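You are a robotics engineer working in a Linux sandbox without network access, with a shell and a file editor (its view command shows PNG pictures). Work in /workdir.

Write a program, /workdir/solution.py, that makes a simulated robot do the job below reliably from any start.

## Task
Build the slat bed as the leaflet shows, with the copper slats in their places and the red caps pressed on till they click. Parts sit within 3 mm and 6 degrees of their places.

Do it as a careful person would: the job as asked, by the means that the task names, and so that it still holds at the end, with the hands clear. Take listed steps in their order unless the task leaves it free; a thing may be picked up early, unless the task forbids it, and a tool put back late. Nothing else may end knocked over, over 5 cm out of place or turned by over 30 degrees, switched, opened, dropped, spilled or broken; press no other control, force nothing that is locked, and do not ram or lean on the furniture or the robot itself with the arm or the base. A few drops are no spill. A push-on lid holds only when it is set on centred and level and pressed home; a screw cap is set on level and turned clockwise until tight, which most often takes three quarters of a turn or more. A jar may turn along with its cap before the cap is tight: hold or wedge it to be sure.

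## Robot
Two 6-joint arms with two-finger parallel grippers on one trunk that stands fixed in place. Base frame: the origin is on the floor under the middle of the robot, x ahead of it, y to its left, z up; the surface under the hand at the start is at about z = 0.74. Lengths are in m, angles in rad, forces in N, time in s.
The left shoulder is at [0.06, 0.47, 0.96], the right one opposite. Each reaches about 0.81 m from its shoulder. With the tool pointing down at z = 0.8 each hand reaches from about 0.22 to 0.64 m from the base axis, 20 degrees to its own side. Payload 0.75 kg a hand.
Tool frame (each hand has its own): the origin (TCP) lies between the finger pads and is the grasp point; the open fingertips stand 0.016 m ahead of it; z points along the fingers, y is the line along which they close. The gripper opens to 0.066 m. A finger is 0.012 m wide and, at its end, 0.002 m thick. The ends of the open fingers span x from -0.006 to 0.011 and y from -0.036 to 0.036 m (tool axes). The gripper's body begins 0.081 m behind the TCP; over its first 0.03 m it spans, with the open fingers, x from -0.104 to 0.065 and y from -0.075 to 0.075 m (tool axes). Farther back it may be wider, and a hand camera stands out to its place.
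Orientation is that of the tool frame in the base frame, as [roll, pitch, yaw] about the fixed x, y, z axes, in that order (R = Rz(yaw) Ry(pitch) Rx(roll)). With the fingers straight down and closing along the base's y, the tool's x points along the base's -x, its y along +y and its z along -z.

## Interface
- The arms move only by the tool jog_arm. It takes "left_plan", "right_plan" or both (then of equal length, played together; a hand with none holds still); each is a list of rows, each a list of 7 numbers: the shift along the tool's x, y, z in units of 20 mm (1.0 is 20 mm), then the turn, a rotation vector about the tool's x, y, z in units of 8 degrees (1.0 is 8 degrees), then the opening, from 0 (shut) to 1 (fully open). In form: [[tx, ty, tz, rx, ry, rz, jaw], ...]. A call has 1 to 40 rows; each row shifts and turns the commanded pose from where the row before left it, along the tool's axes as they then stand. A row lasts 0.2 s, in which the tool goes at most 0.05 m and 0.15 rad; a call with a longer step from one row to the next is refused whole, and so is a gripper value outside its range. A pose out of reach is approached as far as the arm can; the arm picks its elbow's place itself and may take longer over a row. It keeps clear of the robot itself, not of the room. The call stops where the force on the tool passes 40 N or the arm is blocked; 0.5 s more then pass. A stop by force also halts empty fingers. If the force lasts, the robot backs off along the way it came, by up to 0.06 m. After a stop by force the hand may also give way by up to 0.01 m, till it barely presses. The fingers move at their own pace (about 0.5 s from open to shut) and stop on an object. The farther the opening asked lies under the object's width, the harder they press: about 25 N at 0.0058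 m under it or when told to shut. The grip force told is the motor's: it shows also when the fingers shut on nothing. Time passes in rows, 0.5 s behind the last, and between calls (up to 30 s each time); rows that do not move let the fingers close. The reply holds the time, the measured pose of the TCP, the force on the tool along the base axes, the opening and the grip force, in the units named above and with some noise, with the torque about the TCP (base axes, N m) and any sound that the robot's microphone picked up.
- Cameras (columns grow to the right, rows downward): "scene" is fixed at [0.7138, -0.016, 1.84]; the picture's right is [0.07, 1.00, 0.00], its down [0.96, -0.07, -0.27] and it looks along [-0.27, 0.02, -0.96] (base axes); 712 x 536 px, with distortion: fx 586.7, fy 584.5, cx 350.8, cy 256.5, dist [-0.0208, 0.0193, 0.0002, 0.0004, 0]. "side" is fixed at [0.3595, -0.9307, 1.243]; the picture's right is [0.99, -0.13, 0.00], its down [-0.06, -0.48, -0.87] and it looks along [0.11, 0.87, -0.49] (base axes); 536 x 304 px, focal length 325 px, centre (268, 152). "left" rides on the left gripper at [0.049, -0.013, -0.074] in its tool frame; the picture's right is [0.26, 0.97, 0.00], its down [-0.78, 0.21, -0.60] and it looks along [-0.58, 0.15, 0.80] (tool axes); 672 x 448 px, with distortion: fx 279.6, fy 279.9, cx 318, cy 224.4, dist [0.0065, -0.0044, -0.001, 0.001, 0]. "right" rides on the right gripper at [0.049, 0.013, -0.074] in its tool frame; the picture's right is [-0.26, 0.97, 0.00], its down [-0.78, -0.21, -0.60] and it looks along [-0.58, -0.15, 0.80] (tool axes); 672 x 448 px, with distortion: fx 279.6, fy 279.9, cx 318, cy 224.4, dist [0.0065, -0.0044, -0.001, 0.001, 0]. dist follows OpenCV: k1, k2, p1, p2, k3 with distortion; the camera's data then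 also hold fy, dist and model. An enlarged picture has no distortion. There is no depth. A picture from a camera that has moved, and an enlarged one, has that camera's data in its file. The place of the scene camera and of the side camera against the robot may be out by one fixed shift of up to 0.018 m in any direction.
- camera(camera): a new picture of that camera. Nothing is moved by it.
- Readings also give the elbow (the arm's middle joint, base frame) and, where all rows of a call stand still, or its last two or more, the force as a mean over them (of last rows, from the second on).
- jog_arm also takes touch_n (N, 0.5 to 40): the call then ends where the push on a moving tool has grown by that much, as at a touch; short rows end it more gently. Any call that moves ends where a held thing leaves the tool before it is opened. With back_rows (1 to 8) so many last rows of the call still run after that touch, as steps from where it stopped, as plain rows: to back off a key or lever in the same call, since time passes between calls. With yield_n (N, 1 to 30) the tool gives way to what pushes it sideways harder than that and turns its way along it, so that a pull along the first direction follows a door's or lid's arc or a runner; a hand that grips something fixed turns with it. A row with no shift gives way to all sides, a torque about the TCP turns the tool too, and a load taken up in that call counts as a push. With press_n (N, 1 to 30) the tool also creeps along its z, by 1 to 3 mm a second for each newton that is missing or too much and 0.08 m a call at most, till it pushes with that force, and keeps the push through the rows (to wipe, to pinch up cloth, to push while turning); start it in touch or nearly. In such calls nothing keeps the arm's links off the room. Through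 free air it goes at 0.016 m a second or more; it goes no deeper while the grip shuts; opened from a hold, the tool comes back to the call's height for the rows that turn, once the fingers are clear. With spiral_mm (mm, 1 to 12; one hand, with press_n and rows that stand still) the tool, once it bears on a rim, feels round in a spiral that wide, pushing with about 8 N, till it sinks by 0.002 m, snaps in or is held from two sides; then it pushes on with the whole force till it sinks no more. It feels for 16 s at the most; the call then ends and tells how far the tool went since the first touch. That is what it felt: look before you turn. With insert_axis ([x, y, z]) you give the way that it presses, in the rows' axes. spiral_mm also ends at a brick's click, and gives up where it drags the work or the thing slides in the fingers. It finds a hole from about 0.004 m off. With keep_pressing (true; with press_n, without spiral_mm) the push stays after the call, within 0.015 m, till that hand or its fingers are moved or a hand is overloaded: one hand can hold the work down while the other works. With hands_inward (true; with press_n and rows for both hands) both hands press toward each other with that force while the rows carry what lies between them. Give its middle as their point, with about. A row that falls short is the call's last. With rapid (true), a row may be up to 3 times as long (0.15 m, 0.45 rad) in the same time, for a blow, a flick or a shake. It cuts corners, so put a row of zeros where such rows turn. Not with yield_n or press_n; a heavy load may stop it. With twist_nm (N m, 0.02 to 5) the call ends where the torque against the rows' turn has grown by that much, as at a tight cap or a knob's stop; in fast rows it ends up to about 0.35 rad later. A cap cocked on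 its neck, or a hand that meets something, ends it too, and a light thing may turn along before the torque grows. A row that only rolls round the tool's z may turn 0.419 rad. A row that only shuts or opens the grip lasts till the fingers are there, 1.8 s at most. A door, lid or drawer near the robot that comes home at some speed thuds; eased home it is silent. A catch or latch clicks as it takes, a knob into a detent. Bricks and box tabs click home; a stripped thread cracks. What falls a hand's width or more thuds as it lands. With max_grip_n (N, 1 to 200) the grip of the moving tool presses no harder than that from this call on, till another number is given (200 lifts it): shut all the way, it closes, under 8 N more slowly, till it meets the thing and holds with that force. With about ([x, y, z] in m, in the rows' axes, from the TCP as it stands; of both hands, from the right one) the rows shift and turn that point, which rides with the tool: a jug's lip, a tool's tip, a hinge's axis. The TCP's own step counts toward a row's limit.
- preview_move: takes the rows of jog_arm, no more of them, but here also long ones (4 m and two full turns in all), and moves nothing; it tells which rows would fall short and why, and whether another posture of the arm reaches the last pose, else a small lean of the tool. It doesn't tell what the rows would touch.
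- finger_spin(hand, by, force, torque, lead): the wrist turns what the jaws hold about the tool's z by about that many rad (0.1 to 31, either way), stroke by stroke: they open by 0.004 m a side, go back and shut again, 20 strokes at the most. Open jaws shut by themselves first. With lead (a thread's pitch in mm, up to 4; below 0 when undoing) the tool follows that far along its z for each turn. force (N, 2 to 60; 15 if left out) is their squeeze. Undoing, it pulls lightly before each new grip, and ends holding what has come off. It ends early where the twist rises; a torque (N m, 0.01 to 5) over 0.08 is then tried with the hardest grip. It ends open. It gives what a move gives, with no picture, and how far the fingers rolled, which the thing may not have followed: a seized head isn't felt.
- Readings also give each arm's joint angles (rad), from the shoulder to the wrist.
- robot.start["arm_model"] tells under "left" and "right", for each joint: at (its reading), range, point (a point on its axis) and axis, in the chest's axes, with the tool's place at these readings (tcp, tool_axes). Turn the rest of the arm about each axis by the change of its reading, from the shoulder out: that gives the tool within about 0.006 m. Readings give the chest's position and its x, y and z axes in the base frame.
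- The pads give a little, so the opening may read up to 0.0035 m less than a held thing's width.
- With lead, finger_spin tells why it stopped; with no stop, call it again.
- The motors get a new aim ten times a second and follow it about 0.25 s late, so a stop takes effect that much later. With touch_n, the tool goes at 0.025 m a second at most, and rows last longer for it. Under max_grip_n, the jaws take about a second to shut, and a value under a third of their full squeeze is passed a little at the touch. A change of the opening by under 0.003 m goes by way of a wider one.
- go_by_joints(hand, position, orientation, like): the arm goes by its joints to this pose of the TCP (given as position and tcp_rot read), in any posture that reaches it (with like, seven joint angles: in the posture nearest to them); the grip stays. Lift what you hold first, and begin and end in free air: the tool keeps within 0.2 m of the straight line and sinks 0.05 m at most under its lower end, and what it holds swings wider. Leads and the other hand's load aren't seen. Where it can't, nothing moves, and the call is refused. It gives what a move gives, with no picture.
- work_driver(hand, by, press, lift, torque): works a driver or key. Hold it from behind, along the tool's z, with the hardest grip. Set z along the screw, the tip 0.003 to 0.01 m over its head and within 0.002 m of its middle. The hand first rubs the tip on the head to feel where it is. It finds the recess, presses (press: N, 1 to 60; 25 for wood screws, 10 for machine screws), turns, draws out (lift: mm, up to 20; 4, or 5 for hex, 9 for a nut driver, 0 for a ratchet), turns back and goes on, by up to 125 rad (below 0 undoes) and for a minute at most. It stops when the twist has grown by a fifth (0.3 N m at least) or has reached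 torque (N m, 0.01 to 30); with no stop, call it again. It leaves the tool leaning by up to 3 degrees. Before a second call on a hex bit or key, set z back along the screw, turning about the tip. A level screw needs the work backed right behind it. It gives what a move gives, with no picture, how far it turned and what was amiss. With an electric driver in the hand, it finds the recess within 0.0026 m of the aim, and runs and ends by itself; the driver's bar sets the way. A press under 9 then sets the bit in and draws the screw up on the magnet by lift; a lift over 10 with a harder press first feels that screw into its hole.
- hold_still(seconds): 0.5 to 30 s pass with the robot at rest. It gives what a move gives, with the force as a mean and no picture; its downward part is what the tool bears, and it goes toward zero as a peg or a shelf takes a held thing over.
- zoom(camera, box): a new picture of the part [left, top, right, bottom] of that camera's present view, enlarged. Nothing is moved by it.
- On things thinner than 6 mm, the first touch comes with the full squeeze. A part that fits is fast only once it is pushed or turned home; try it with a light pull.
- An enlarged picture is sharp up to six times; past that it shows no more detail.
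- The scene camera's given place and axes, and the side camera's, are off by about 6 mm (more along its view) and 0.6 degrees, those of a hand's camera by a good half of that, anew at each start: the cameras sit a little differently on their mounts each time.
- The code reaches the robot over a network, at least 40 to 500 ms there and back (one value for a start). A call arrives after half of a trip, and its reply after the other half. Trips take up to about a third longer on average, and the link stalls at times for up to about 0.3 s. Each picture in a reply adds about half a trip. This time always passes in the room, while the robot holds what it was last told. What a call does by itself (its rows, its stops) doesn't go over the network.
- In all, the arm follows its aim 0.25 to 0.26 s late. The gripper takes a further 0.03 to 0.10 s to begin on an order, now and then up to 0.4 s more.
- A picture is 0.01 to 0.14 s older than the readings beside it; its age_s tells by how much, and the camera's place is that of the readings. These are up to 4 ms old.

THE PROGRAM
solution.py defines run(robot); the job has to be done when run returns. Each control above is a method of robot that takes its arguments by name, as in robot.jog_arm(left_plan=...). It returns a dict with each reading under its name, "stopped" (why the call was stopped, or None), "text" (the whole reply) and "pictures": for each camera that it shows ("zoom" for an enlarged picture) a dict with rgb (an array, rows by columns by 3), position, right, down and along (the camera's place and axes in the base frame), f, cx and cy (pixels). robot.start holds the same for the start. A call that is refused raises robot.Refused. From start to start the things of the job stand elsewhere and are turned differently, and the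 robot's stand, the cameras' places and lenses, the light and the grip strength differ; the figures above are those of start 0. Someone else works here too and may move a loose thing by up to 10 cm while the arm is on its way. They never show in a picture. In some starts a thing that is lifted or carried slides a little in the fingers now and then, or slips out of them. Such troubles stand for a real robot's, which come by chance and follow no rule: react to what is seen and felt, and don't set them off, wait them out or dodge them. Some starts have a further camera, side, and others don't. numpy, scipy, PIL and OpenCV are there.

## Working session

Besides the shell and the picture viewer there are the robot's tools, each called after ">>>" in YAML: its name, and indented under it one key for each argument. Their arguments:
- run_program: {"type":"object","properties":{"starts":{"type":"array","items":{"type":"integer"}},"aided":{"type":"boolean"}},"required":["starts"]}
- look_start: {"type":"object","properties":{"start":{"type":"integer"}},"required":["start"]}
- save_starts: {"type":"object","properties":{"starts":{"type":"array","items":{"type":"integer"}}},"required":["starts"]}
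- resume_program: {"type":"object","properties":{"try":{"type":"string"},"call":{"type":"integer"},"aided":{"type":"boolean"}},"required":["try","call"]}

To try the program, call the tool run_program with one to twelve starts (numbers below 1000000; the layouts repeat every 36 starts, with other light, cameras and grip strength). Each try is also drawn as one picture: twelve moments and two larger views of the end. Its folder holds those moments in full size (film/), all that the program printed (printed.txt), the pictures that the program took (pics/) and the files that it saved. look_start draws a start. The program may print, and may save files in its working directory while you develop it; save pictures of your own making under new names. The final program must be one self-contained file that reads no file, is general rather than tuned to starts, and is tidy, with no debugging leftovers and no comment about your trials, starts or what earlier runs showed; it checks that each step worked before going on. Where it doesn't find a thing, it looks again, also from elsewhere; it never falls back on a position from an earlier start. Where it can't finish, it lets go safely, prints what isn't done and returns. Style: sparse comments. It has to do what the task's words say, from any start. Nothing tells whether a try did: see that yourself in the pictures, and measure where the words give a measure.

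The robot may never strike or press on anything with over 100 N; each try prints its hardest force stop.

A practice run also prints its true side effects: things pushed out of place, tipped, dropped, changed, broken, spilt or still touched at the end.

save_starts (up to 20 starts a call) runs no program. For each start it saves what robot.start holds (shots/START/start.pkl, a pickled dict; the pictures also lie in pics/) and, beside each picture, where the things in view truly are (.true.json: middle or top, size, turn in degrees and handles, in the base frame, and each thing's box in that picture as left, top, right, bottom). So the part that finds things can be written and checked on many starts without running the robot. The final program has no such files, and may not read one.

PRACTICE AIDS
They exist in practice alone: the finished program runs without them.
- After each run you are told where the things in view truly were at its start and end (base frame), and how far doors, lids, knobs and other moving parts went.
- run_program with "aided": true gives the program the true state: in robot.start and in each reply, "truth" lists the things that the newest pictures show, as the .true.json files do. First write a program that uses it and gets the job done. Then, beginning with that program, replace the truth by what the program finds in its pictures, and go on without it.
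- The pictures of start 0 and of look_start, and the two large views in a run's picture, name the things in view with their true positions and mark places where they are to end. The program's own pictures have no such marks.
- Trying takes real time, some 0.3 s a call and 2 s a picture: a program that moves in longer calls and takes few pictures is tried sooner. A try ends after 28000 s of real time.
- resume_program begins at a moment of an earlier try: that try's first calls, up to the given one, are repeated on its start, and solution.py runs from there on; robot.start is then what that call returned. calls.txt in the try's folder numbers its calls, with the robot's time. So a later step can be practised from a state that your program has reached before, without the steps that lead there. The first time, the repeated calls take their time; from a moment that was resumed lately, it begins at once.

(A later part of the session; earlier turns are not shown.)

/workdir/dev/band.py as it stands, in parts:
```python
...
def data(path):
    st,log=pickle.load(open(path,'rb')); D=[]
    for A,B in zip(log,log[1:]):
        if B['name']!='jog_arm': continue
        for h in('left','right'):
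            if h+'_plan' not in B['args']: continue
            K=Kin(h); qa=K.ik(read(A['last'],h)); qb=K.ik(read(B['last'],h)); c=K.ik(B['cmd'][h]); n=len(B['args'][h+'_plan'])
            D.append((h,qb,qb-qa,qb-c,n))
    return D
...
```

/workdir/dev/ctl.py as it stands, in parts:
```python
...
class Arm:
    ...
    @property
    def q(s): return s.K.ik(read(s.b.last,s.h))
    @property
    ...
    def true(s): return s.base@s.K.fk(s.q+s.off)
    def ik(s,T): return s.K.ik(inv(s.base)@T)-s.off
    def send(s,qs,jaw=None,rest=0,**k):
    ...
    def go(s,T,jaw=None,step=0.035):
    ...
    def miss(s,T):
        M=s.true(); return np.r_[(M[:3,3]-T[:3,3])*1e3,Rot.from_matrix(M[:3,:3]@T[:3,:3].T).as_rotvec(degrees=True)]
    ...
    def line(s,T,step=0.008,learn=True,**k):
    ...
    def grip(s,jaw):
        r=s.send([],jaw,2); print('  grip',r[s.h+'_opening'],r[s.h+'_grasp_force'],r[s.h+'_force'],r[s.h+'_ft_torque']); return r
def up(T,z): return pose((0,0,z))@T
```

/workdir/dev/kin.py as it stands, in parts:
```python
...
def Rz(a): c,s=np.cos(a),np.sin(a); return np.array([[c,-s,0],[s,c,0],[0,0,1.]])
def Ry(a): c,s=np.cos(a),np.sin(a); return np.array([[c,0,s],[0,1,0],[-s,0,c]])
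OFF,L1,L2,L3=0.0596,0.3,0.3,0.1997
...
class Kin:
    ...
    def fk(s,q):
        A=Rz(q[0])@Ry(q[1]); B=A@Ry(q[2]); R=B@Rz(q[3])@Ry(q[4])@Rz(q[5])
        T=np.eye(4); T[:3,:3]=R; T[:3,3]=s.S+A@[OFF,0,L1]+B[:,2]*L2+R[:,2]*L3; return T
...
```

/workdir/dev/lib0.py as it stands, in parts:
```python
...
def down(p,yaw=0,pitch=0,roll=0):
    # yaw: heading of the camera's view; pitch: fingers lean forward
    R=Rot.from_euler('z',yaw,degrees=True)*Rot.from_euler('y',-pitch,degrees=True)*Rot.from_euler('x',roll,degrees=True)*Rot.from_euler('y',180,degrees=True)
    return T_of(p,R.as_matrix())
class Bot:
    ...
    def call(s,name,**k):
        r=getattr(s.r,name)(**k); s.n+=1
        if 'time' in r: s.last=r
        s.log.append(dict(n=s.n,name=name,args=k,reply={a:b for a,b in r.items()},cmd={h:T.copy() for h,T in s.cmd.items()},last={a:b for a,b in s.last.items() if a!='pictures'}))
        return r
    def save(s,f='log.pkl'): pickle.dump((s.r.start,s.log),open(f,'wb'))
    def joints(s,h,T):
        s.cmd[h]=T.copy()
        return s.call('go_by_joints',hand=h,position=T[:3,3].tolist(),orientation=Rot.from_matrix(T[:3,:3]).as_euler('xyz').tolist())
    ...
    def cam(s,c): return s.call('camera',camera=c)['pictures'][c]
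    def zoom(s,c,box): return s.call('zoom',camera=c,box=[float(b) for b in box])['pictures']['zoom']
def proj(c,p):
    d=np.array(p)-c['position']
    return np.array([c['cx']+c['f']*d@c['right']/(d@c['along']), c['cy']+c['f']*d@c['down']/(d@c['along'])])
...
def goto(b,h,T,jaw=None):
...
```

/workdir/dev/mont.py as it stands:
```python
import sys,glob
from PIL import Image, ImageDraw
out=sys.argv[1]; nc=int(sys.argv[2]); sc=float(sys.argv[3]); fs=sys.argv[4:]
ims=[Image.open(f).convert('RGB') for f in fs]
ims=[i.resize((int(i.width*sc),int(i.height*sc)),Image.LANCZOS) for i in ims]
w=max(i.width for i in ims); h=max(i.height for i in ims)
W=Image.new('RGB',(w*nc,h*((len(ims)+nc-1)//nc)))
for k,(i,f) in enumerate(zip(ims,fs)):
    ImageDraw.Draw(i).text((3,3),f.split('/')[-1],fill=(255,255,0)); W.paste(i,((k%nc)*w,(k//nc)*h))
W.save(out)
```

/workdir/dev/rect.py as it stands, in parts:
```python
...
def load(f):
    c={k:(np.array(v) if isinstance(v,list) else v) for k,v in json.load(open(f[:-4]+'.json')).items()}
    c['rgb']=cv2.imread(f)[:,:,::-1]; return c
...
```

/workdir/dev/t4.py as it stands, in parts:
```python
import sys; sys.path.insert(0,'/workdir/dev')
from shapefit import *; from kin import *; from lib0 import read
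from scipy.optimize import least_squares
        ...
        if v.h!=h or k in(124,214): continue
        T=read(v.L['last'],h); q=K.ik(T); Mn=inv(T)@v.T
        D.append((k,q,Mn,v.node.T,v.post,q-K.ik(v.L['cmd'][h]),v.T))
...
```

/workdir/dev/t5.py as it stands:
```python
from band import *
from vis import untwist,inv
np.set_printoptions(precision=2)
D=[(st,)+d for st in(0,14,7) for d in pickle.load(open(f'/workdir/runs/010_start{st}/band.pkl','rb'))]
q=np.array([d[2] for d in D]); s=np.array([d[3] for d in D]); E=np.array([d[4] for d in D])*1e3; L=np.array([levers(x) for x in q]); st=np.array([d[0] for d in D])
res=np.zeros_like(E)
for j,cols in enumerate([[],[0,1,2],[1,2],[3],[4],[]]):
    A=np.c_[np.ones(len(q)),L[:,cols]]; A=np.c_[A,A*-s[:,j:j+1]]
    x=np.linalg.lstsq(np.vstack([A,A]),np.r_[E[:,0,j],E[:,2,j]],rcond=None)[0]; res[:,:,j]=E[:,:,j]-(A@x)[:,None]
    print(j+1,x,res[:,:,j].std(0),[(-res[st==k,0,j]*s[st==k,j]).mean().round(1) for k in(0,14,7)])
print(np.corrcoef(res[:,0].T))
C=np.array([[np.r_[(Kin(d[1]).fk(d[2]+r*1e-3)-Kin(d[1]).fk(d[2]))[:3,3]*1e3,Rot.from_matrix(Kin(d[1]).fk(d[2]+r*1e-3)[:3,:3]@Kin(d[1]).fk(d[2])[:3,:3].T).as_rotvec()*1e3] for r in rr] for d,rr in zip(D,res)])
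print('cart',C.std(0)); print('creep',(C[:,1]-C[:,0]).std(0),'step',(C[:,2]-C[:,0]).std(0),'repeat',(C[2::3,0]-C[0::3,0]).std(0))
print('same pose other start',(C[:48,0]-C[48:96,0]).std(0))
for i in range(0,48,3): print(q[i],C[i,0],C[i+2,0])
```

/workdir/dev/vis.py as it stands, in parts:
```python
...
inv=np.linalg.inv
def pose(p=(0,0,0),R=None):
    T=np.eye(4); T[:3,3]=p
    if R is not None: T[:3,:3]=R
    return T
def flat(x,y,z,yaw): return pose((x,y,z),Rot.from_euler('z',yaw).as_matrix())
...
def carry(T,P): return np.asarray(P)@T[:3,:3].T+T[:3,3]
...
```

```bash
cd /workdir; cat >> dev/lib0.py <<'E'

def angles(r,h): return np.array(r[h+'_joint angles'])[J]*Kin(h).sg
E
sed -i "s/qa=K.ik(read(A\['last'\],h)); qb=K.ik(read(B\['last'\],h))/qa=angles(A['last'],h); qb=angles(B['last'],h)/" dev/band.py; python dev/band.py runs/008_start0/log.pkl
sed -e "s/from lib0 import read/from lib0 import read,angles/; s/q=K.ik(T); Mn=inv(T)@v.T/q=angles(v.L['last'],h); Mn=mount(h)/" dev/t4.py > dev/t6.py; python dev/t6.py | cut -c1-200
python - <<'E'
import sys; sys.path.insert(0,'/workdir/dev')
from lib0 import *
np.set_printoptions(suppress=True,linewidth=200,precision=2)
st,log=pickle.load(open('runs/008_start0/log.pkl','rb'))
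for h in('left','right'):
  K=Kin(h); R=[]
  for L in log:
    q=angles(L['last'],h); R.append(np.r_[(K.S+Rz(q[0])@Ry(q[1])@[OFF,0,L1]-L['last'][h+'_elbow'])*1e3,(K.fk(q)[:3,3]-L['last'][h+'_position'])*1e3])
  print(np.mean(R,0),np.std(R,0))
print(st['arm_model']['right'])
E
```

```text
right 1 1 20 [-3.4 11.8] rms 3.7 of 4.0 mean -1.5
right 1 -1 20 [-2.1  5.8] rms 4.0 of 4.1 mean -1.0
right 2 1 21 [-5.  17.1 -5.7 11.9 -1.2] rms 4.5 of 4.9 mean 2.6
right 2 -1 20 [17.2 23.9 -0.5  5.6 11.3] rms 2.6 of 7.8 mean 27.8
right 3 1 20 [ -8.1  18.6  -6.4 -16.2] rms 4.0 of 5.8 mean 3.2
right 3 -1 22 [  7.5  14.  -17.9   5.2] rms 7.6 of 9.1 mean 20.6
right 4 1 21 [  0.6   6.3 -26. ] rms 3.7 of 8.4 mean -6.5
right 4 -1 20 [ 2.1 11.8  7.7] rms 2.1 of 4.1 mean 4.6
right 5 1 19 [ -4.6  14.1 -21. ] rms 5.1 of 6.0 mean -10.3
right 5 -1 22 [ 1.8 -0.2  8.3] rms 4.3 of 4.5 mean 3.3
right 6 1 20 [-2.2 -7.7] rms 4.5 of 4.7 mean -6.9
right 6 -1 23 [-1.7 12.4] rms 5.3 of 6.2 mean 6.0
left 1 1 16 [-2.6  0.6] rms 3.0 of 3.0 mean -2.4
left 1 -1 18 [  3.1 -10.8] rms 2.3 of 2.7 mean 1.0
left 2 1 16 [-27.8  18.9  24.6   8.3 -18.3] rms 5.0 of 5.6 mean 7.6
left 2 -1 19 [13.5 20.3  8.8  8.1  0.1] rms 2.9 of 7.0 mean 32.5
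left 3 1 19 [ 5.8 -7.1 -7.4 -5.8] rms 4.3 of 4.7 mean -2.9
left 3 -1 16 [ 88.  -79.6 -13.7  19. ] rms 9.3 of 9.8 mean 14.8
left 4 1 21 [ -1.7  10.6 -23.9] rms 3.3 of 5.5 mean -6.9
left 4 -1 14 [ 2.   3.4 11.4] rms 2.2 of 3.0 mean 5.0
left 5 1 19 [ -2.3   0.5 -11.4] rms 4.4 of 4.7 mean -4.2
left 5 -1 16 [2.1 4.7 6.3] rms 4.3 of 4.6 mean 4.3
left 6 1 18 [ 1.  -8.1] rms 3.7 of 4.0 mean -3.0
left 6 -1 18 [4.5 2.5] rms 4.7 of 4.7 mean 5.7
{'z0': 2.89, 'wh2': 45.41, 'pl': 98.79, 'pw': 36.03, 'pz': 17.52, 'prad': 3.82, 'pi': 1.06, 'pb': -0.63, 'fl': 151.9, 'fw': 89.91, 'wt': 3.64, 'wh': 43.17, 'floor': 6.85, 'bx0': 136.17, 'bx1': 147.97,
right mount [[-0.2577, -0.7742, -0.5781, 0.049], [0.9662, -0.208, -0.1522, 0.013], [-0.0024, -0.5978, 0.8016, -0.074], [0.0, 0.0, 0.0, 1.0]]
0 rms [0.41 0.55 0.42 0.13 0.11 0.08]
   off [ 14.64  -1.15  -0.23 -17.5  -19.02   5.23] mount [-2.44 -0.99 -2.94  1.75 -3.74 -1.73] base [-2.3   0.83  0.32  0.65  2.92 -8.28] flex [0. 0. 0. 0. 0. 0.]
1 rms [0.41 0.53 0.43 0.13 0.11 0.07]
   off [ 15.97   1.08  -1.66 -17.25 -19.26   4.84] mount [-2.43 -0.9  -3.03  1.63 -3.67 -1.7 ] base [-2.33  0.26  0.19 -0.04  3.51 -9.95] flex [ -0.    -2.64   2.08 -30.99 -20.63   0.  ]
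2 rms [0.4  0.51 0.41 0.12 0.11 0.07]
   off [ 21.42   8.15  -0.84 -13.87 -17.47   4.31] mount [-2.46 -0.74 -3.28  1.61 -3.7  -1.73] base [ -2.43   0.07   0.02  -0.45   3.85 -11.15] flex [  0.    -9.47  -9.   -40.07   7.46  -0.  ]
    [-3.81  0.73  2.64 -0.15 -2.56  0.22 -3.42 -2.57  2.25 -3.52 -0.82  0.17]
35 [ 16.5  -0.9  -2.9 -18.4 -17.8   3.7] [  1.  -1.  35.   4. -15.  13.]
38 [ 17.   -0.5  -2.  -18.3 -20.1   4.3] [ -4.   8.  28.   2. -11.   4.]
41 [ 17.8   0.6  -3.  -17.8 -17.2   3.5] [  4.   8.  40.   2. -17.   8.]
44 [ 17.1  -2.7   1.2 -18.9 -20.4   6. ] [ 1. 35. 16.  2. -1.  3.]
47 [ 17.1  -3.5   2.2 -19.2 -21.9   5.3] [1. 6. 4. 1. 3. 3.]
50 [ 16.4  -1.1  -2.8 -17.9 -18.9   3.9] [ 1. 11. 23.  1. -3.  3.]
53 [ 16.7  -1.5  -1.3 -18.4 -20.2   5.8] [ 1. 11.  4.  1. -4.  1.]
56 [ 16.7  -1.1  -0.9 -18.3 -19.8   3.8] [ 1. 11. 11.  8. -4.  3.]
59 [ 16.4   0.   -3.1 -18.1 -19.4   4.9] [ 1. 11. 21. -1. -6.  4.]
62 [ 16.6  -1.2  -1.3 -19.4 -20.6   4.3] [ 1. 11. 24.  1. -1.  6.]
65 [ 16.8  -1.1  -0.5 -19.5 -21.2   4.9] [  1.  11.  18.   1. -11.   3.]
68 [ 16.5  -0.2  -0.3 -17.8 -19.1   2.8] [  1.  11.  24.   2. -11.  10.]
71 [ 16.1   0.9  -4.4 -17.  -16.9   3.2] [ 1. 11. 21.  2. -6. -1.]
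left mount [[0.2577, -0.7742, -0.5781, 0.049], [0.9662, 0.208, 0.1522, -0.013], [0.0024, -0.5978, 0.8016, -0.074], [0.0, 0.0, 0.0, 1.0]]
0 rms [0.65 0.79 0.39 0.12 0.12 0.11]
   off [  0.09 -10.28  -2.47   2.88  69.35  47.16] mount [ 0.13  2.62 -0.97  3.69  0.97  1.53] base [ 0.3   4.91 -1.18  5.76 13.2  -0.24] flex [0. 0. 0. 0. 0. 0.]
1 rms [0.64 0.77 0.36 0.11 0.12 0.12]
   off [-0.11 -7.73 -7.42  2.8  69.23 47.22] mount [ 0.14  2.72 -1.07  3.26  1.05  1.59] base [ 0.23  5.06 -1.19  5.93 13.37 -0.03] flex [  0.    -3.3   15.1  -13.11 -58.58   0.  ]
2 rms [0.61 0.77 0.34 0.1  0.11 0.13]
   off [ -2.52 -22.7    9.63   8.29  68.19  47.43] mount [ 0.16  2.97 -1.38  3.36  1.03  1.57] base [ 0.16  5.26 -1.75  6.06 13.43  0.15] flex [  0.    36.35 -48.13  41.02 -60.01   0.  ]
    [ -1.89 -26.24   3.35   2.98   0.67   0.6    1.48  -1.74   4.23  -5.83   2.59  -0.46]
148 [  0.1 -10.2  -6.3   0.2  71.1  51.5] [ -1.  -1.  22. -11.   5.   5.]
151 [ 0.7 -9.8 -4.6 -1.5 69.5 52.2] [-1.  6. 13. -0.  0. -2.]
154 [ 1.5 -9.6 -4.8 -0.8 70.6 51.9] [-1.  7. 13. -0. -3.  5.]
157 [ 1.9 -9.2 -5.  -3.  69.1 52.2] [-1. 37. 10.  2.  4. -4.]
160 [ 1.4 -9.2 -5.  -2.2 70.8 51.4] [-1.  7.  6.  2.  2.  5.]
163 [ 1.5 -8.8 -5.9 -2.1 70.  52.2] [ -1.   9.  11.   9.   4. -12.]
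166 [  1.5 -10.6  -3.5  -2.6  71.4  52.6] [-1. 13. -6.  2. -2. -5.]
169 [  1.4 -10.3  -3.8  -1.1  69.7  51.1] [-1. 13. -3. 10.  0.  0.]
172 [ 1.7 -9.4 -6.1 -2.3 69.8 52.8] [-1. 13.  1. -9.  2.  9.]
175 [ 1.4 -9.5 -4.  -1.3 69.2 52.3] [-1. 13.  3.  2.  7.  3.]
178 [ 1.4 -9.3 -4.5 -2.  71.8 51.5] [-1. 13.  6.  7. -9. -5.]
181 [ 1.4 -9.3 -4.3 -1.7 70.5 50.4] [-1. 13.  6. -0. -2.  5.]
184 [ 1.5 -9.  -4.9 -2.1 70.6 53.4] [-1. 13.  6.  3.  2. -5.]
[ 0.37 -0.13  0.64 -0.06  0.03  0.15] [1.13 1.2  3.21 0.19 0.23 0.27]
[ 0.01 -0.62  0.51 -0.12 -0.06 -0.11] [1.34 1.34 1.1  0.24 0.23 0.29]
{'at': [0.97826, 0.62099, 0.0, 0.97267, 0.0007, 1.56347, 0.97389], 'range': [[-3.05433, 3.05433], [-1.81514, 1.22173], [0.0, 0.0], [0.03491, 3.10669], [-3.05433, 3.05433], [-1.8326, 2.19911], [-3.05433, 3.05433]], 'point': [[0.06, -0.47, -0.0481], [0.06, -0.47, 0.0], [0.06, -0.47, 0.0], [0.1845, -0.285, 0.2093], [0.2962, -0.1192, 0.2048], [0.352, -0.0362, 0.2025], [0.351, -0.0375, 0.0977]], 'axis': [[0.0, 0.0, 1.0], [-0.8296, 0.5584, 0.0], [0.0, 0.0, 0.0], [-0.8296, 0.5584, 0.0], [0.5583, 0.8293, -0.0229], [-0.8295, 0.5584, 0.0008], [-0.0093, -0.0124, -0.9999]], 'slides': [False, False, False, False, False, False, False], 'tcp': [0.3502, -0.0387, 0.0028], 'tool_axes': [[-1.0, -0.0035, 0.0085], [-0.0036, 0.9999, -0.0124], [-0.0085, -0.0124, -0.9999]]}
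```

```bash
cd /workdir; sed -i 's/def q(s): return s.K.ik(read(s.b.last,s.h))/def q(s): return angles(s.b.last,s.h)/' dev/ctl.py
cat > solution.py <<'E'
import sys; sys.path.insert(0,'/workdir/dev')
from ctl import *
np.set_printoptions(suppress=True,linewidth=200)
def scene(b,p,w=60):
    c=b.r.start['pictures']['scene']; u,v=proj(c,p); b.zoom('scene',[u-w,v-w*.75,u+w,v+w*.75])
def drag(b):
    R=Arm(b,'right'); F=flat(0.448,-0.006,0.74,np.radians(36)); R.learn=lambda *a:None
    R.lo=np.array([-3,5,4,-2,-2,-2])*1e-3; R.hi=np.array([3,38,17,2,5,3])*1e-3
    G=F@down([0,-0.088,0.035],0,20)
    R.go(up(G,.08),.25); R.line(G); R.grip(0); b.cam('right')
    G2=pose((.05,0,0))@G; R.line(G2); scene(b,F[:3,3],140)
    G3=pose((.05,0,0))@F@flat(0,0,0,-.5)@inv(F)@G; R.line(G3); scene(b,F[:3,3],140)
    R.line(up(G3,.03)); b.cam('side'); b.cam('right'); print(b.call('hold_still',seconds=1)['text']); R.line(G3)
    R.grip(.25); R.line(up(G3,.1))
def run(robot):
    b=Bot(robot); rng=np.random.default_rng(1); out=[]
    b.joints('left',down([0.25,0.45,1.02])); b.joints('right',down([0.3,-0.25,1.0]))
    if abs(robot.start['right_position'][1]+0.0386)<.002:
        try: drag(b)
        finally: b.save()
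        return
    for h,k in(('right',1),('left',-1)):
        A=Arm(b,h); A.off*=0; A.base=np.eye(4); n=0
        while n<8:
            r=rng.uniform(.35,.72); a=rng.uniform(0,.7)*k
            T=down([.06+r*np.cos(a),-k*.47+r*np.sin(a),rng.uniform(.89,.92)],np.degrees(a)+rng.uniform(-70,70),rng.uniform(0,38)); q=A.K.ik(T)
            if q is None or (q>HI-.06).any() or q[2]<.5: continue
            n+=1; goto(b,h,T); s0=rng.choice([-1,1],6)
            for s in(s0,-s0,s0):
                B=np.array([15,55,40,15,25,15])*1e-3*s; a0=A.aim; E=[]
                A.send([a0+(q-B-a0)*t for t in(.5,1)]+[q-B*t for t in(1,.6,.3,.12,.04,0)]); E.append(A.q-A.aim)
                A.send([q+s*t for t in(.001,.002)]); E.append(A.q-A.aim)
                A.send([q+s*t for t in(.006,.009,.011,.012)]); E.append(A.q-A.aim)
                out.append((h,q,s,np.array(E)))
        goto(b,h,down([0.25,-k*0.45,1.02]))
    pickle.dump(out,open('band.pkl','wb'))
E
```

```text
(no output)
```

>>> run_program:
  starts: [0,14,7]

```text
start 0: the program ran to its end; ended at 25 s after 17 calls; force stops 0; side effects: none; picture: runs/011_start0/film.png
truly, at the start (base frame, m): slat frame middle [0.448, -0.006, 0.773], turned -144.0 degrees; slag pan middle [0.537, -0.407, 0.755], turned 0.0 degrees; slat comb middle [0.485, -0.217, 0.768], turned 0.0 degrees; slat comb middle [0.485, -0.247, 0.768], turned 0.0 degrees; steel slat middle [0.477, 0.333, 0.769], turned -1.0 degrees; steel slat middle [0.477, 0.307, 0.769], turned -1.0 degrees; copper slat middle [0.479, 0.437, 0.769], turned -1.0 degrees; steel slat middle [0.476, 0.281, 0.769], turned -1.0 degrees; copper slat middle [0.479, 0.411, 0.769], turned -1.0 degrees; copper slat middle [0.478, 0.385, 0.769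], turned -1.0 degrees; steel slat middle [0.476, 0.255, 0.769], turned -1.0 degrees; copper slat middle [0.478, 0.359, 0.769], turned -1.0 degrees; steel slat middle [0.476, 0.229, 0.769], turned -1.0 degrees; steel slat middle [0.475, 0.203, 0.769], turned -1.0 degrees; fence middle [0.485, -0.29, 0.763], turned 0.0 degrees; fence middle [0.485, -0.335, 0.763], turned 0.0 degrees
truly, at the end (base frame, m): slat frame middle [0.439, -0.026, 0.773], turned -153.0 degrees; slag pan middle [0.537, -0.407, 0.755], turned 0.0 degrees; slat comb middle [0.485, -0.217, 0.768], turned 0.0 degrees; slat comb middle [0.485, -0.247, 0.768], turned 0.0 degrees; steel slat middle [0.477, 0.333, 0.769], turned -1.0 degrees; steel slat middle [0.477, 0.307, 0.769], turned -1.0 degrees; copper slat middle [0.479, 0.437, 0.769], turned -1.0 degrees; steel slat middle [0.476, 0.281, 0.769], turned -1.0 degrees; copper slat middle [0.479, 0.411, 0.769], turned -1.0 degrees; copper slat middle [0.478, 0.385, 0.769], turned -1.0 degrees; steel slat middle [0.476, 0.255, 0.769], turned -1.0 degrees; copper slat middle [0.478, 0.359, 0.769], turned -1.0 degrees; steel slat middle [0.476, 0.229, 0.769], turned -1.0 degrees; steel slat middle [0.475, 0.203, 0.769], turned -1.0 degrees; fence middle [0.485, -0.29, 0.763], turned 0.0 degrees; fence middle [0.485, -0.335, 0.763], turned 0.0 degrees
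  line miss [ 0.86 -0.17  0.2  -0.2   0.14 -0.03] e [ 2.  8. -5.  2. 14. -3.] F [0.7, 0.4, 4.1] 0.0165 0.0
  grip 0.0039 24.6 [2.3, 3.3, 8.9] [-0.25, 0.31, 0.14]
  line miss [-27.49  15.8   -9.7   -1.1    2.62   1.56] e [48.  9. 34. 10. 25. 17.] F [-28.9, -18.0, 7.9] 0.0036 25.2
  line miss [-5.56  5.27 -9.13 -1.3   0.23  4.47] e [  8.  55.   3.   7. -14. -73.] F [15.5, 13.9, -16.4] 0.0104 25.4
  line miss [-10.8   -0.92 -36.7   -2.84   2.5    3.44] e [ 12. 103.  12.   7.  -8. -58.] F [17.8, 17.1, -27.9] 0.0097 24.7
time: 19.1
left_position: [0.2487, 0.4499, 1.0164]
left_tcp_rot: [3.138, -0.016, -3.14]
left_force: [2.1, 0.0, 0.1]
left_mean force: [2.61, -0.78, 0.78]
left_ft_torque: [-0.05, 0.08, 0.04]
left_opening: 0.0661
left_grasp_force: 0.0
left_joint angles: [0.108, -0.546, 0.0, 2.222, -0.002, 1.484, 0.11]
left_elbow: [-0.0467, 0.4822, 1.2478]
right_position: [0.5001, -0.0986, 0.7675]
right_tcp_rot: [-3.096, 0.278, -2.955]
right_force: [19.9, 19.3, -28.0]
right_mean force: [19.72, 18.58, -27.75]
right_ft_torque: [0.9, -0.17, 0.87]
right_opening: 0.0096
right_grasp_force: 23.9
right_joint angles: [0.766, 0.89, 0.0, 1.178, -0.246, 0.88, 0.723]
right_elbow: [0.2559, -0.2852, 1.1026]
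chest position: [0.0002, 0.0, 0.96]
chest axes: [[1.0, 0.0, -0.0002], [0.0, 1.0, 0.0], [0.0002, 0.0, 1.0]]
  line miss [-9.96 -0.45 -7.02 -2.4   1.61  4.18] e [ 12.  44.  11.  17.  26. -83.] F [-0.4, 0.2, -1.1] 0.0092 24.6
  grip 0.0167 0.5 [3.8, 4.3, -5.1] [-0.15, 0.19, -0.07]
  line miss [ 1.32  0.36 -0.07 -0.02 -0.01 -0.4 ] e [ 2. 44.  6. -4.  5.  9.] F [1.9, 2.2, -4.3] 0.0161 0.0

start 14: the program ran to its end; ended at 263 s after 164 calls; force stops 0; side effects: none; picture: runs/011_start14/film.png
truly, at the start (base frame, m): slat frame middle [0.645, -0.111, 0.773], turned -93.0 degrees; slag pan middle [0.637, -0.512, 0.755], turned 1.0 degrees; slat comb middle [0.581, -0.323, 0.768], turned 1.0 degrees; slat comb middle [0.582, -0.353, 0.768], turned 1.0 degrees; steel slat middle [0.532, 0.229, 0.769], turned -12.0 degrees; steel slat middle [0.527, 0.204, 0.769], turned -12.0 degrees; copper slat middle [0.553, 0.331, 0.769], turned -12.0 degrees; steel slat middle [0.521, 0.178, 0.769], turned -12.0 degrees; copper slat middle [0.548, 0.305, 0.769], turned -12.0 degrees; copper slat middle [0.542, 0.28, 0.769], turned -12.0 degrees; steel slat middle [0.516, 0.153, 0.769], turned -12.0 degrees; copper slat middle [0.537, 0.254, 0.769], turned -12.0 degrees; steel slat middle [0.511, 0.127, 0.769], turned -12.0 degrees; steel slat middle [0.505, 0.102, 0.769], turned -12.0 degrees; fence middle [0.583, -0.396, 0.763], turned 1.0 degrees; fence middle [0.584, -0.441, 0.763], turned 1.0 degrees
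truly, at the end (base frame, m): slat frame middle [0.645, -0.111, 0.773], turned -93.0 degrees; slag pan middle [0.637, -0.512, 0.755], turned 1.0 degrees; slat comb middle [0.581, -0.323, 0.768], turned 1.0 degrees; slat comb middle [0.582, -0.353, 0.768], turned 1.0 degrees; steel slat middle [0.532, 0.229, 0.769], turned -12.0 degrees; steel slat middle [0.527, 0.204, 0.769], turned -12.0 degrees; copper slat middle [0.553, 0.331, 0.769], turned -12.0 degrees; steel slat middle [0.521, 0.178, 0.769], turned -12.0 degrees; copper slat middle [0.548, 0.305, 0.769], turned -12.0 degrees; copper slat middle [0.542, 0.28, 0.769], turned -12.0 degrees; steel slat middle [0.516, 0.153, 0.769], turned -12.0 degrees; copper slat middle [0.537, 0.254, 0.769], turned -12.0 degrees; steel slat middle [0.511, 0.127, 0.769], turned -12.0 degrees; steel slat middle [0.505, 0.102, 0.769], turned -12.0 degrees; fence middle [0.583, -0.396, 0.763], turned 1.0 degrees; fence middle [0.584, -0.441, 0.763], turned 1.0 degrees

start 7: the program crashed; ended at 25 s after 17 calls; force stops 1, the hardest at 44 N; side effects: sb base is still touched; picture: runs/011_start7/film.png
truly, at the start (base frame, m): slat frame middle [0.571, -0.015, 0.773], turned 162.0 degrees; slag pan middle [0.645, -0.4, 0.755], turned 1.0 degrees; slat comb middle [0.59, -0.211, 0.768], turned 1.0 degrees; slat comb middle [0.591, -0.241, 0.768], turned 1.0 degrees; steel slat middle [0.577, 0.339, 0.769], turned 0.0 degrees; steel slat middle [0.577, 0.313, 0.769], turned 0.0 degrees; copper slat middle [0.578, 0.443, 0.769], turned 0.0 degrees; steel slat middle [0.577, 0.287, 0.769], turned 0.0 degrees; copper slat middle [0.578, 0.417, 0.769], turned 0.0 degrees; copper slat middle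 [0.578, 0.391, 0.769], turned 0.0 degrees; steel slat middle [0.577, 0.261, 0.769], turned 0.0 degrees; copper slat middle [0.577, 0.365, 0.769], turned 0.0 degrees; steel slat middle [0.577, 0.235, 0.769], turned 0.0 degrees; steel slat middle [0.577, 0.209, 0.769], turned 0.0 degrees; fence middle [0.591, -0.284, 0.763], turned 1.0 degrees; fence middle [0.592, -0.329, 0.763], turned 1.0 degrees
truly, at the end (base frame, m): slat frame middle [0.571, -0.015, 0.773], turned 162.0 degrees; slag pan middle [0.645, -0.4, 0.755], turned 1.0 degrees; slat comb middle [0.59, -0.211, 0.768], turned 1.0 degrees; slat comb middle [0.591, -0.241, 0.768], turned 1.0 degrees; steel slat middle [0.577, 0.339, 0.769], turned 0.0 degrees; steel slat middle [0.577, 0.313, 0.769], turned 0.0 degrees; copper slat middle [0.578, 0.443, 0.769], turned 0.0 degrees; steel slat middle [0.577, 0.287, 0.769], turned 0.0 degrees; copper slat middle [0.578, 0.417, 0.769], turned 0.0 degrees; copper slat middle [0.578, 0.391, 0.769], turned 0.0 degrees; steel slat middle [0.577, 0.261, 0.769], turned 0.0 degrees; copper slat middle [0.577, 0.365, 0.769], turned 0.0 degrees; steel slat middle [0.577, 0.235, 0.769], turned 0.0 degrees; steel slat middle [0.577, 0.209, 0.769], turned 0.0 degrees; fence middle [0.591, -0.284, 0.763], turned 1.0 degrees; fence middle [0.592, -0.329, 0.763], turned 1.0 degrees
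9 -2.48  0.66] e [  1.  20. -17.  -2. -23.  -3.] F [22.7, 20.3, -2.3] 0.0 19.7
  line miss [ 1.79  0.41  0.81  0.02 -0.23  0.11] e [ 2. 40. -3. -4. -1.  1.] F [10.3, 9.7, -5.3] 0.0 19.9
time: 21.3
left_position: [0.249, 0.45, 1.017]
left_tcp_rot: [-3.14, -0.012, -3.141]
left_force: [2.6, 0.0, 1.0]
left_mean force: [2.12, -0.27, 0.74]
left_ft_torque: [0.0, 0.07, 0.03]
left_opening: 0.0661
left_grasp_force: 0.1
left_joint angles: [0.103, -0.55, 0.0, 2.222, 0.003, 1.484, 0.101]
left_elbow: [-0.0434, 0.4791, 1.244]
right_position: [0.5124, -0.0982, 0.8045]
right_tcp_rot: [-3.135, 0.328, -3.025]
right_force: [7.9, 7.5, -4.3]
right_mean force: [7.53, 7.07, -4.6]
right_ft_torque: [0.1, -0.16, 0.08]
right_opening: 0.0
right_grasp_force: 20.1
right_joint angles: [0.756, 0.827, 0.0, 1.178, -0.257, 0.892, 0.777]
right_elbow: [0.2486, -0.2896, 1.1193]
chest position: [-0.0002, 0.0, 0.96]
chest axes: [[1.0, 0.0, 0.0], [0.0, 1.0, 0.0], [0.0, 0.0, 1.0]]
  NOTE stopped in row 4 (right hand): the force on the tool passed its limit at 44 N (the readings are from after the stop); the commanded pose is now the measured one ["right joints allow a turn about the tool's z of: [2.269, -3.84]", 'stops so far: 1, the hardest at 44 N', 'stopped in row 4 (right hand): the force on the tool passed its limit at 44 N (the readings are from after the stop); the commanded pose is now the measured one']
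  line miss [ 1.87  0.95 24.33 -0.11 -0.64  0.05] e [ -1. -34.  -6.   1.  47. -12.] F [-2.8, -1.9, 3.5] 0.0 19.2
  grip 0.014 0.0 [-2.8, -3.3, 8.3] [-0.2, 0.29, 0.0]
Traceback (most recent call last):
  File "solution.py", line 19, in run
    try: drag(b)
         ~~~~^^^
  File "solution.py", line 14, in drag
    R.grip(.25); R.line(up(G3,.1))
                 ~~~~~~^^^^^^^^^^^
  File "/workdir/dev/ctl.py", line 52, in line
    r=s.send(out,**k)
  File "/workdir/dev/ctl.py", line 21, in send
    r=b.call('jog_arm',**{h+'_plan':rows[i:i+40]},**k)
  File "/workdir/dev/lib0.py", line 14, in call
    r=getattr(s.r,name)(**k); s.n+=1
Refused: row 1 steps farther than a row can; nothing moved
```

```bash
cd /workdir/runs/011_start0/pics; python /workdir/dev/mont.py /workdir/v/a.png 3 0.9 $(ls *.png | grep -v ^000); cd /workdir/dev; sed -i 's/for st in(0,14,7)/for st in(14,)/; s/010_start/011_start/; s/for k in(0,14,7)/for k in(14,)/; /same pose/d' t5.py; python t5.py
```

```text
1 [-0.15  2.67] [1.58 1.42 1.35] [np.float64(-0.2)]
2 [ 1.75 20.02  6.07  0.8   7.04 11.25  0.78 -0.07] [2.71 2.52 2.9 ] [np.float64(0.8)]
3 [ 10.94  -5.37   6.33  21.9  -16.73  -8.3 ] [5.72 5.25 5.24] [np.float64(-0.3)]
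4 [-0.07 14.52  2.62 -2.97] [2.53 2.26 2.62] [np.float64(-0.6)]
5 [0.88 8.4  2.76 2.18] [4.45 4.3  4.73] [np.float64(-0.6)]
6 [0.15 2.1 ] [3.52 3.61 3.63] [np.float64(-0.2)]
[[ 1.   -0.    0.01 -0.61  0.07  0.51]
 [-0.    1.   -0.8   0.27  0.73  0.09]
 [ 0.01 -0.8   1.   -0.09 -0.77 -0.2 ]
 [-0.61  0.27 -0.09  1.    0.06 -0.32]
 [ 0.07  0.73 -0.77  0.06  1.    0.21]
 [ 0.51  0.09 -0.2  -0.32  0.21  1.  ]]
cart [[0.85 0.77 1.06 2.67 3.35 3.01]
 [0.74 0.77 1.2  2.9  3.16 3.35]
 [0.86 0.66 0.98 2.84 3.41 3.21]]
creep [0.63 0.68 1.08 2.77 3.07 2.69] step [0.87 0.84 0.93 3.26 2.88 2.88] repeat [0.82 0.43 0.63 2.68 2.71 2.41]
[ 0.6   0.66  1.15  0.2   1.25 -1.22] [ 2.09  1.22  3.07  4.31 -9.91 -0.47] [ 2.    1.    2.1   3.82 -5.48 -1.36]
[ 0.01  0.6   1.2   0.02  1.13 -0.11] [-1.   -0.08 -1.21 -0.81 -0.22  1.17] [-0.07 -0.05 -2.03 -0.82  3.78  1.34]
[ 0.44  0.09  2.13 -0.59  0.62  1.17] [ 0.98  0.58  0.2  -0.03 -3.98  4.73] [ 0.85  1.1   0.62 -2.02 -2.74  6.11]
[ 0.63  0.65  1.2   0.03  0.99 -0.09] [-1.01 -0.78 -0.66  1.87  5.15 -1.65] [-0.18 -0.17 -0.51 -4.25  3.2   0.54]
[ 0.18  0.57  1.25  0.01  0.98 -0.03] [-1.26 -0.74 -1.23 -1.64  4.64  3.64] [-1.41 -1.11 -1.49 -2.54  0.43  3.12]
[ 0.46  0.09  2.    0.34  0.93 -1.25] [ 0.29 -0.04 -0.91  1.68 -4.32 -1.42] [-1.27 -0.49 -1.28 -4.04  0.81  3.2 ]
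[ 0.68  0.81  0.9  -0.33  1.14  0.88] [ 0.52 -1.08  1.   -0.3  -1.28  2.19] [-0.27 -1.57 -0.41 -1.54  0.57  3.46]
[ 0.62  0.66  1.11  0.    1.36 -0.22] [-1.44 -0.34 -1.5  -6.84  2.93  5.56] [-1.59 -1.03 -1.16 -3.26  3.07 -0.04]
[-0.48  0.46  1.48 -0.    1.2   0.25] [-0.39 -0.04 -0.18 -1.42 -3.71 -4.29] [ 0.67 -0.6   0.1   0.44 -0.17 -6.29]
[-0.31  0.69  1.05  0.13  1.14 -0.45] [-0.19  0.97 -0.79  4.11  4.94 -2.42] [-0.    0.33 -0.76  0.93  3.97 -3.12]
[-0.45  0.46  1.48  0.17  1.16 -1.34] [ 0.55 -0.61  1.18 -1.62  2.97 -1.35] [ 0.88 -0.18  0.32  1.29  2.71 -2.58]
[-0.46  0.96  0.6  -0.09  1.32  0.34] [ 0.37 -1.47  0.92 -4.81 -5.08 -0.51] [-0.19 -1.19  0.77 -3.14 -4.08 -4.35]
[-0.09  0.13  1.99 -0.13  0.85  0.58] [-0.19 -0.46 -0.74  1.71  1.14 -2.88] [-0.17 -0.14  0.05 -0.49  0.02 -2.37]
[-0.03  0.64  1.13 -0.06  1.3   0.74] [-0.97  0.86 -1.51  4.12  2.78 -0.89] [ 0.49  0.8  -1.46  4.18  1.66 -3.05]
[-0.62  0.38  1.62  0.08  1.04 -0.64] [ 1.02  0.85 -0.31  1.05  2.49 -1.95] [-0.02  0.42  0.33 -1.89 -0.64 -0.35]
[-0.75  0.36  1.63  0.23  0.86 -0.67] [-0.58  1.14 -0.07  3.08  5.09 -4.05] [ 0.61  1.33  0.64  0.99  2.97 -2.26]
```

View /workdir/v/a.png

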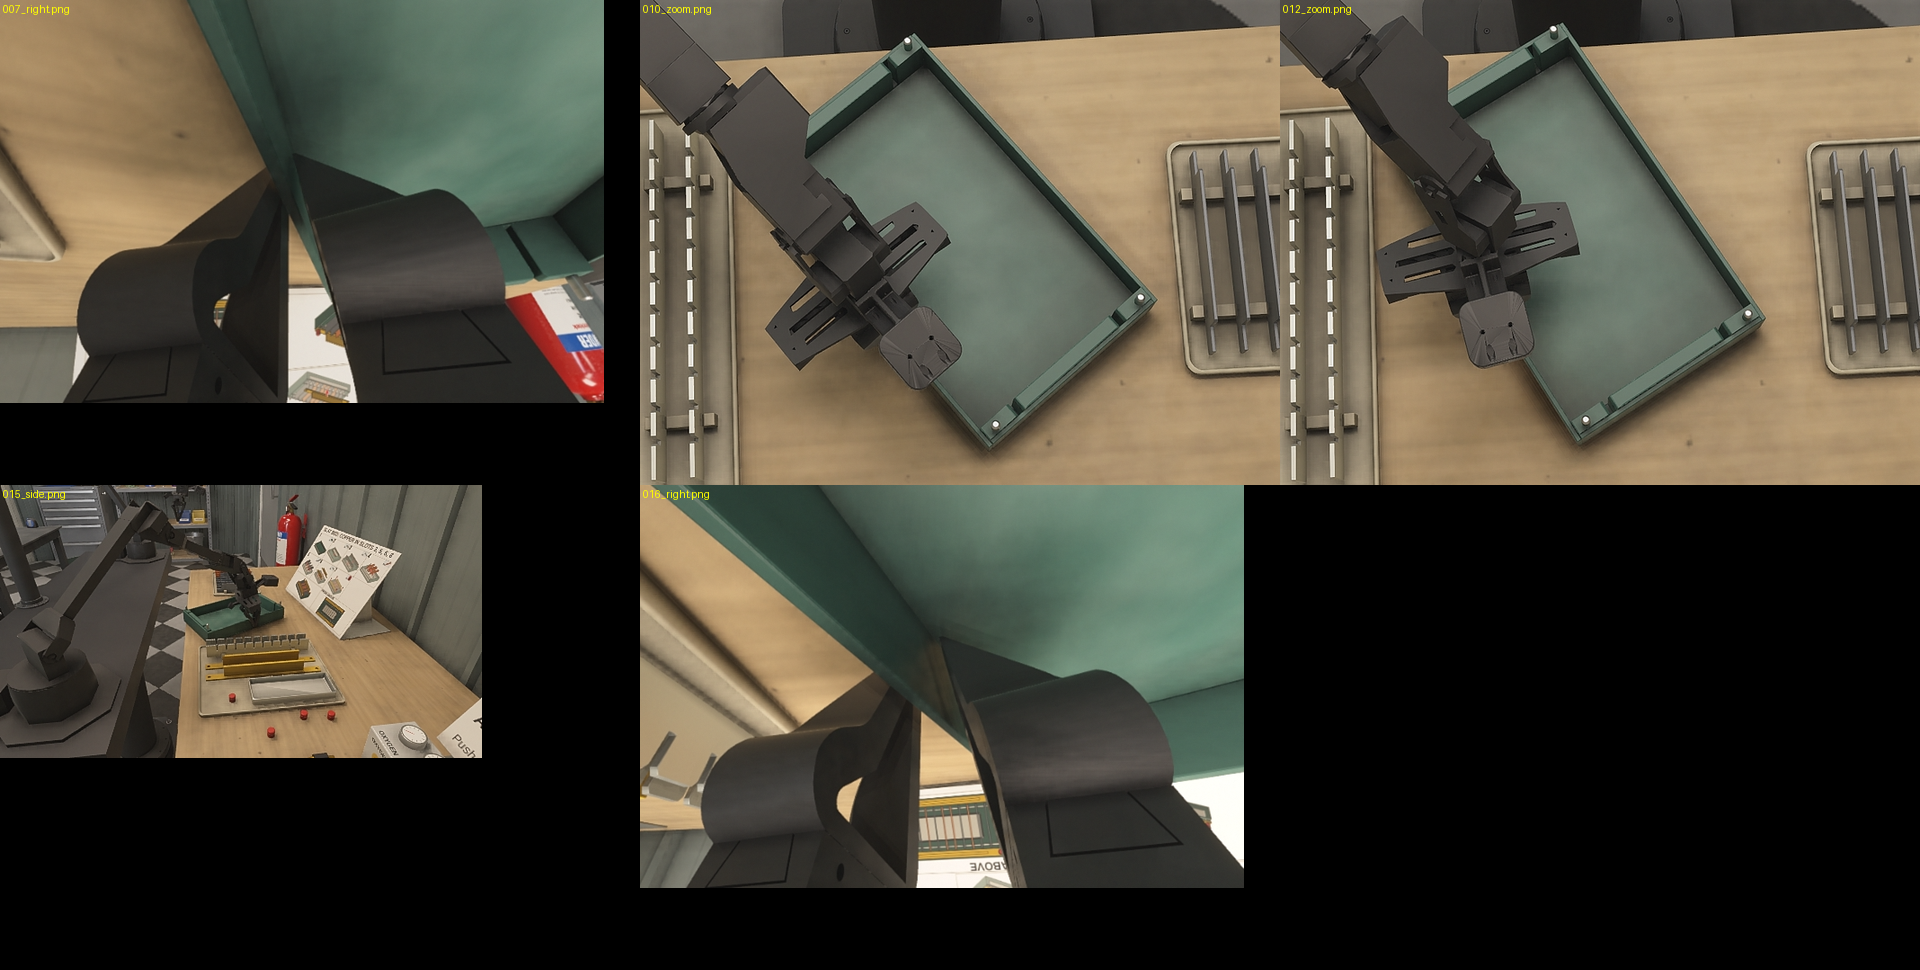

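```bash
cd /workdir; cat >> dev/ctl.py <<'E'
def both(b,arms,QS,**k):
    plans={}
    for A,qs in zip(arms,QS):
        P=[b.cmd[A.h]]+[A.K.fk(q) for q in qs]; D=[inv(X)@Y for X,Y in zip(P,P[1:])]
        plans[A.h+'_plan']=[[*map(float,d[:3,3]/0.02),*map(float,Rot.from_matrix(d[:3,:3]).as_rotvec(degrees=True)/8),b.jaw[A.h]] for d in D]; b.cmd[A.h]=P[-1]
    r=b.call('jog_arm',**plans,**k)
    if r['stopped']: print(r['stopped'])
    return r
E
cat > solution.py <<'E'
import sys; sys.path.insert(0,'/workdir/dev')
from ctl import *
from vis import carry
np.set_printoptions(suppress=True,linewidth=200)
def scene(b,p,w=60):
    c=b.r.start['pictures']['scene']; u,v=proj(c,p); b.zoom('scene',[u-w,v-w*.75,u+w,v+w*.75])
def main(b):
    L,R=Arm(b,'left'),Arm(b,'right'); F=flat(0.448,-0.006,0.74,np.radians(36))
    for A in(L,R):
        A.learn=lambda *a:None; A.lo=np.array([-3,5,4,-2,-2,-2])*1e-3; A.hi=np.array([3,38,17,2,5,3])*1e-3
    R.go(down([.5,-.2,.9],30,20))
    say=lambda t:print(t,((R.q-R.aim)*1e3).round(1),b.last.get('right_mean force'),b.last['right_ft_torque'],b.last['time'])
    for i in range(4): R.send([],rest=3); say('zero')
    for i in range(4): R.send([R.aim+1e-5],rest=3); say('tiny')
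    a=R.aim
    for i in range(8): R.send([a+(i+1)*.01*np.array([1,1,-1,1,1,1])],rest=3); say('step')
    a=R.aim
    for i in range(8): b.joints('right',R.K.fk(a+(i+1)*.01*np.array([1,1,-1,1,1,1]))); say('byjoints')
    a=R.aim
    for i in range(6): R.send([a+(i+(j+1)/10)*.01*np.array([1,-1,-1,1,1,1]) for j in range(10)],rest=3); say('slow')
    pins=[[.143,.076,.067],[-.143,-.076,.067]]; hand=lambda F,i:down(carry(F,pins[i]),(-36,45)[i],20)
    for i,A in enumerate((L,R)):
        G=hand(F,i); A.go(up(G,.06),.3); A.line(G); A.grip(0); b.cam(A.h)
    for k in range(14):
        Fk=flat(0.448+min(k+1,8)*.012,-0.006,0.74,np.radians(36-max(0,k-7)*7))
        QS=[]
        for i,A in enumerate((L,R)):
            a=A.aim; q=A.ik(hand(Fk,i))-(A.lo+A.hi)/2; QS.append([a+(q-a)*(j+1)/4 for j in range(4)])
        r=both(b,(L,R),QS)
        print(k,*[(A.miss(hand(Fk,i))[:3].round(1),r[A.h+'_force'],r[A.h+'_opening']) for i,A in enumerate((L,R))])
    scene(b,F[:3,3],140); b.cam('left'); b.cam('right'); b.cam('side')
    both(b,(L,R),[[(A.aim+A.q-(A.lo+A.hi)/2)/2,A.q-(A.lo+A.hi)/2] for A in(L,R)])
    for A in(L,R): A.grip(.3); A.line(up(A.true(),.08))
def run(robot):
    b=Bot(robot)
    b.joints('left',down([0.35,0.35,1.02])); b.joints('right',down([0.3,-0.25,1.0]))
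    try: main(b)
    finally: b.save()
E
```

```text
(no output)
```

>>> run_program:
  starts: [0]

```text
start 0: the program crashed; ended at 74 s after 50 calls; force stops 0; side effects: none; picture: runs/012_start0/film.png
truly, at the start (base frame, m): slat frame middle [0.448, -0.006, 0.773], turned -144.0 degrees; slag pan middle [0.537, -0.407, 0.755], turned 0.0 degrees; slat comb middle [0.485, -0.217, 0.768], turned 0.0 degrees; slat comb middle [0.485, -0.247, 0.768], turned 0.0 degrees; steel slat middle [0.477, 0.333, 0.769], turned -1.0 degrees; steel slat middle [0.477, 0.307, 0.769], turned -1.0 degrees; copper slat middle [0.479, 0.437, 0.769], turned -1.0 degrees; steel slat middle [0.476, 0.281, 0.769], turned -1.0 degrees; copper slat middle [0.479, 0.411, 0.769], turned -1.0 degrees; copper slat middle [0.478, 0.385, 0.769], turned -1.0 degrees; steel slat middle [0.476, 0.255, 0.769], turned -1.0 degrees; copper slat middle [0.478, 0.359, 0.769], turned -1.0 degrees; steel slat middle [0.476, 0.229, 0.769], turned -1.0 degrees; steel slat middle [0.475, 0.203, 0.769], turned -1.0 degrees; fence middle [0.485, -0.29, 0.763], turned 0.0 degrees; fence middle [0.485, -0.335, 0.763], turned 0.0 degrees
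truly, at the end (base frame, m): slat frame middle [0.452, -0.006, 0.773], turned -144.0 degrees; slag pan middle [0.537, -0.407, 0.755], turned 0.0 degrees; slat comb middle [0.485, -0.217, 0.768], turned 0.0 degrees; slat comb middle [0.485, -0.247, 0.768], turned 0.0 degrees; steel slat middle [0.477, 0.333, 0.769], turned -1.0 degrees; steel slat middle [0.477, 0.307, 0.769], turned -1.0 degrees; copper slat middle [0.479, 0.437, 0.769], turned -1.0 degrees; steel slat middle [0.476, 0.281, 0.769], turned -1.0 degrees; copper slat middle [0.479, 0.411, 0.769], turned -1.0 degrees; copper slat middle [0.478, 0.385, 0.769], turned -1.0 degrees; steel slat middle [0.476, 0.255, 0.769], turned -1.0 degrees; copper slat middle [0.478, 0.359, 0.769], turned -1.0 degrees; steel slat middle [0.476, 0.229, 0.769], turned -1.0 degrees; steel slat middle [0.475, 0.203, 0.769], turned -1.0 degrees; fence middle [0.485, -0.29, 0.763], turned 0.0 degrees; fence middle [0.485, -0.335, 0.763], turned 0.0 degrees
0.02] 38.4
slow [-1.3 34.8  5.3 -4.3  6.   2.4] [0.63, 0.72, -5.01] [0.11, -0.23, -0.01] 41.5
slow [-2.3 34.8  8.3 -4.3  1.  -0.6] [7.24, 5.76, -2.94] [-0.23, 0.13, 0.06] 44.7
slow [-2.3 32.8 12.3 -7.3  0.  -0.6] [2.66, 2.26, -5.26] [0.17, -0.18, -0.04] 47.8
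slow [-3.3 33.8 10.3 -3.3  4.  -1.6] [2.16, 1.47, -5.28] [0.14, -0.2, -0.03] 51.0
  line miss [-0.3  -0.23  1.46 -0.13 -0.34 -0.18] e [-4. -1. 10.  3. -2.  4.] F [1.3, -2.3, 4.0] 0.0192 0.0
  grip 0.0068 25.4 [-3.3, 2.4, 2.8] [-0.07, -0.31, -0.06]
  line miss [ 2.39 -0.34  4.28  0.1  -0.39  0.04] e [-1. -3.  1. -4. 10.  2.] F [2.2, 0.6, 3.4] 0.0195 0.0
  grip 0.0066 24.9 [-1.5, -1.5, 5.6] [-0.05, -0.07, 0.09]
0 (array([-10.9,  -0.6,   1.5]), [-18.9, 11.2, 4.6], 0.0068) (array([-9.5, -0.1,  3.5]), [-14.0, -11.2, 4.4], 0.0067)
1 (array([-10.7,  -6.5,   2. ]), [-12.5, 6.1, 0.6], 0.0037) (array([-16. ,   4.5,   2.6]), [-19.6, -11.1, 2.9], 0.0067)
stopped in row 2 (left hand): the held thing left the tool; the commanded pose is now the measured one
2 (array([-12.9,  -2.2,   4.1]), [6.0, -3.5, 0.0], 0.0) (array([-22. ,   6.2,   4.3]), [9.2, 8.5, 0.6], 0.0)
3 (array([-15.9,  -4.2,   9.1]), [-10.1, 7.1, 0.9], 0.0) (array([-29.8,   4.8,   4.4]), [-5.4, -5.0, 2.0], 0.0)
4 (array([-15.9,  -3.8,  10. ]), [-10.4, 6.5, 1.1], 0.0) (array([-29.5,   5.4,   3.9]), [-5.8, -4.8, 1.5], 0.0)
5 (array([-15.4,  -4.1,   6.9]), [-11.0, 6.5, 1.0], 0.0) (array([-30.7,   6.1,   4. ]), [-6.3, -4.4, 1.8], 0.0)
6 (array([-15.9,  -4.2,   8.1]), [-12.5, 7.6, 1.2], 0.0) (array([-29.4,   6.5,   3.9]), [-6.0, -3.7, 1.1], 0.0)
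7 (array([-15.5,  -3.2,   7.6]), [-12.4, 7.1, 1.5], 0.0) (array([-29.2,   6.1,   2.6]), [-5.7, -4.8, 1.9], 0.0)
8 (array([-16.7,  -3.8,   8. ]), [-14.1, 8.4, 0.9], 0.0) (array([-28.2,   4.7,  -3.4]), [5.5, 5.0, -3.4], 0.0)
Traceback (most recent call last):
  File "solution.py", line 37, in run
    try: main(b)
         ~~~~^^^
  File "solution.py", line 28, in main
    a=A.aim; q=A.ik(hand(Fk,i))-(A.lo+A.hi)/2; QS.append([a+(q-a)*(j+1)/4 for j in range(4)])
               ~~~~^^^^^^^^^^^^
  File "/workdir/dev/ctl.py", line 13, in ik
    def ik(s,T): return s.K.ik(inv(s.base)@T)-s.off
                        ~~~~~~~~~~~~~~~~~~~~~^~~~~~
TypeError: unsupported operand type(s) for -: 'NoneType' and 'float'
```

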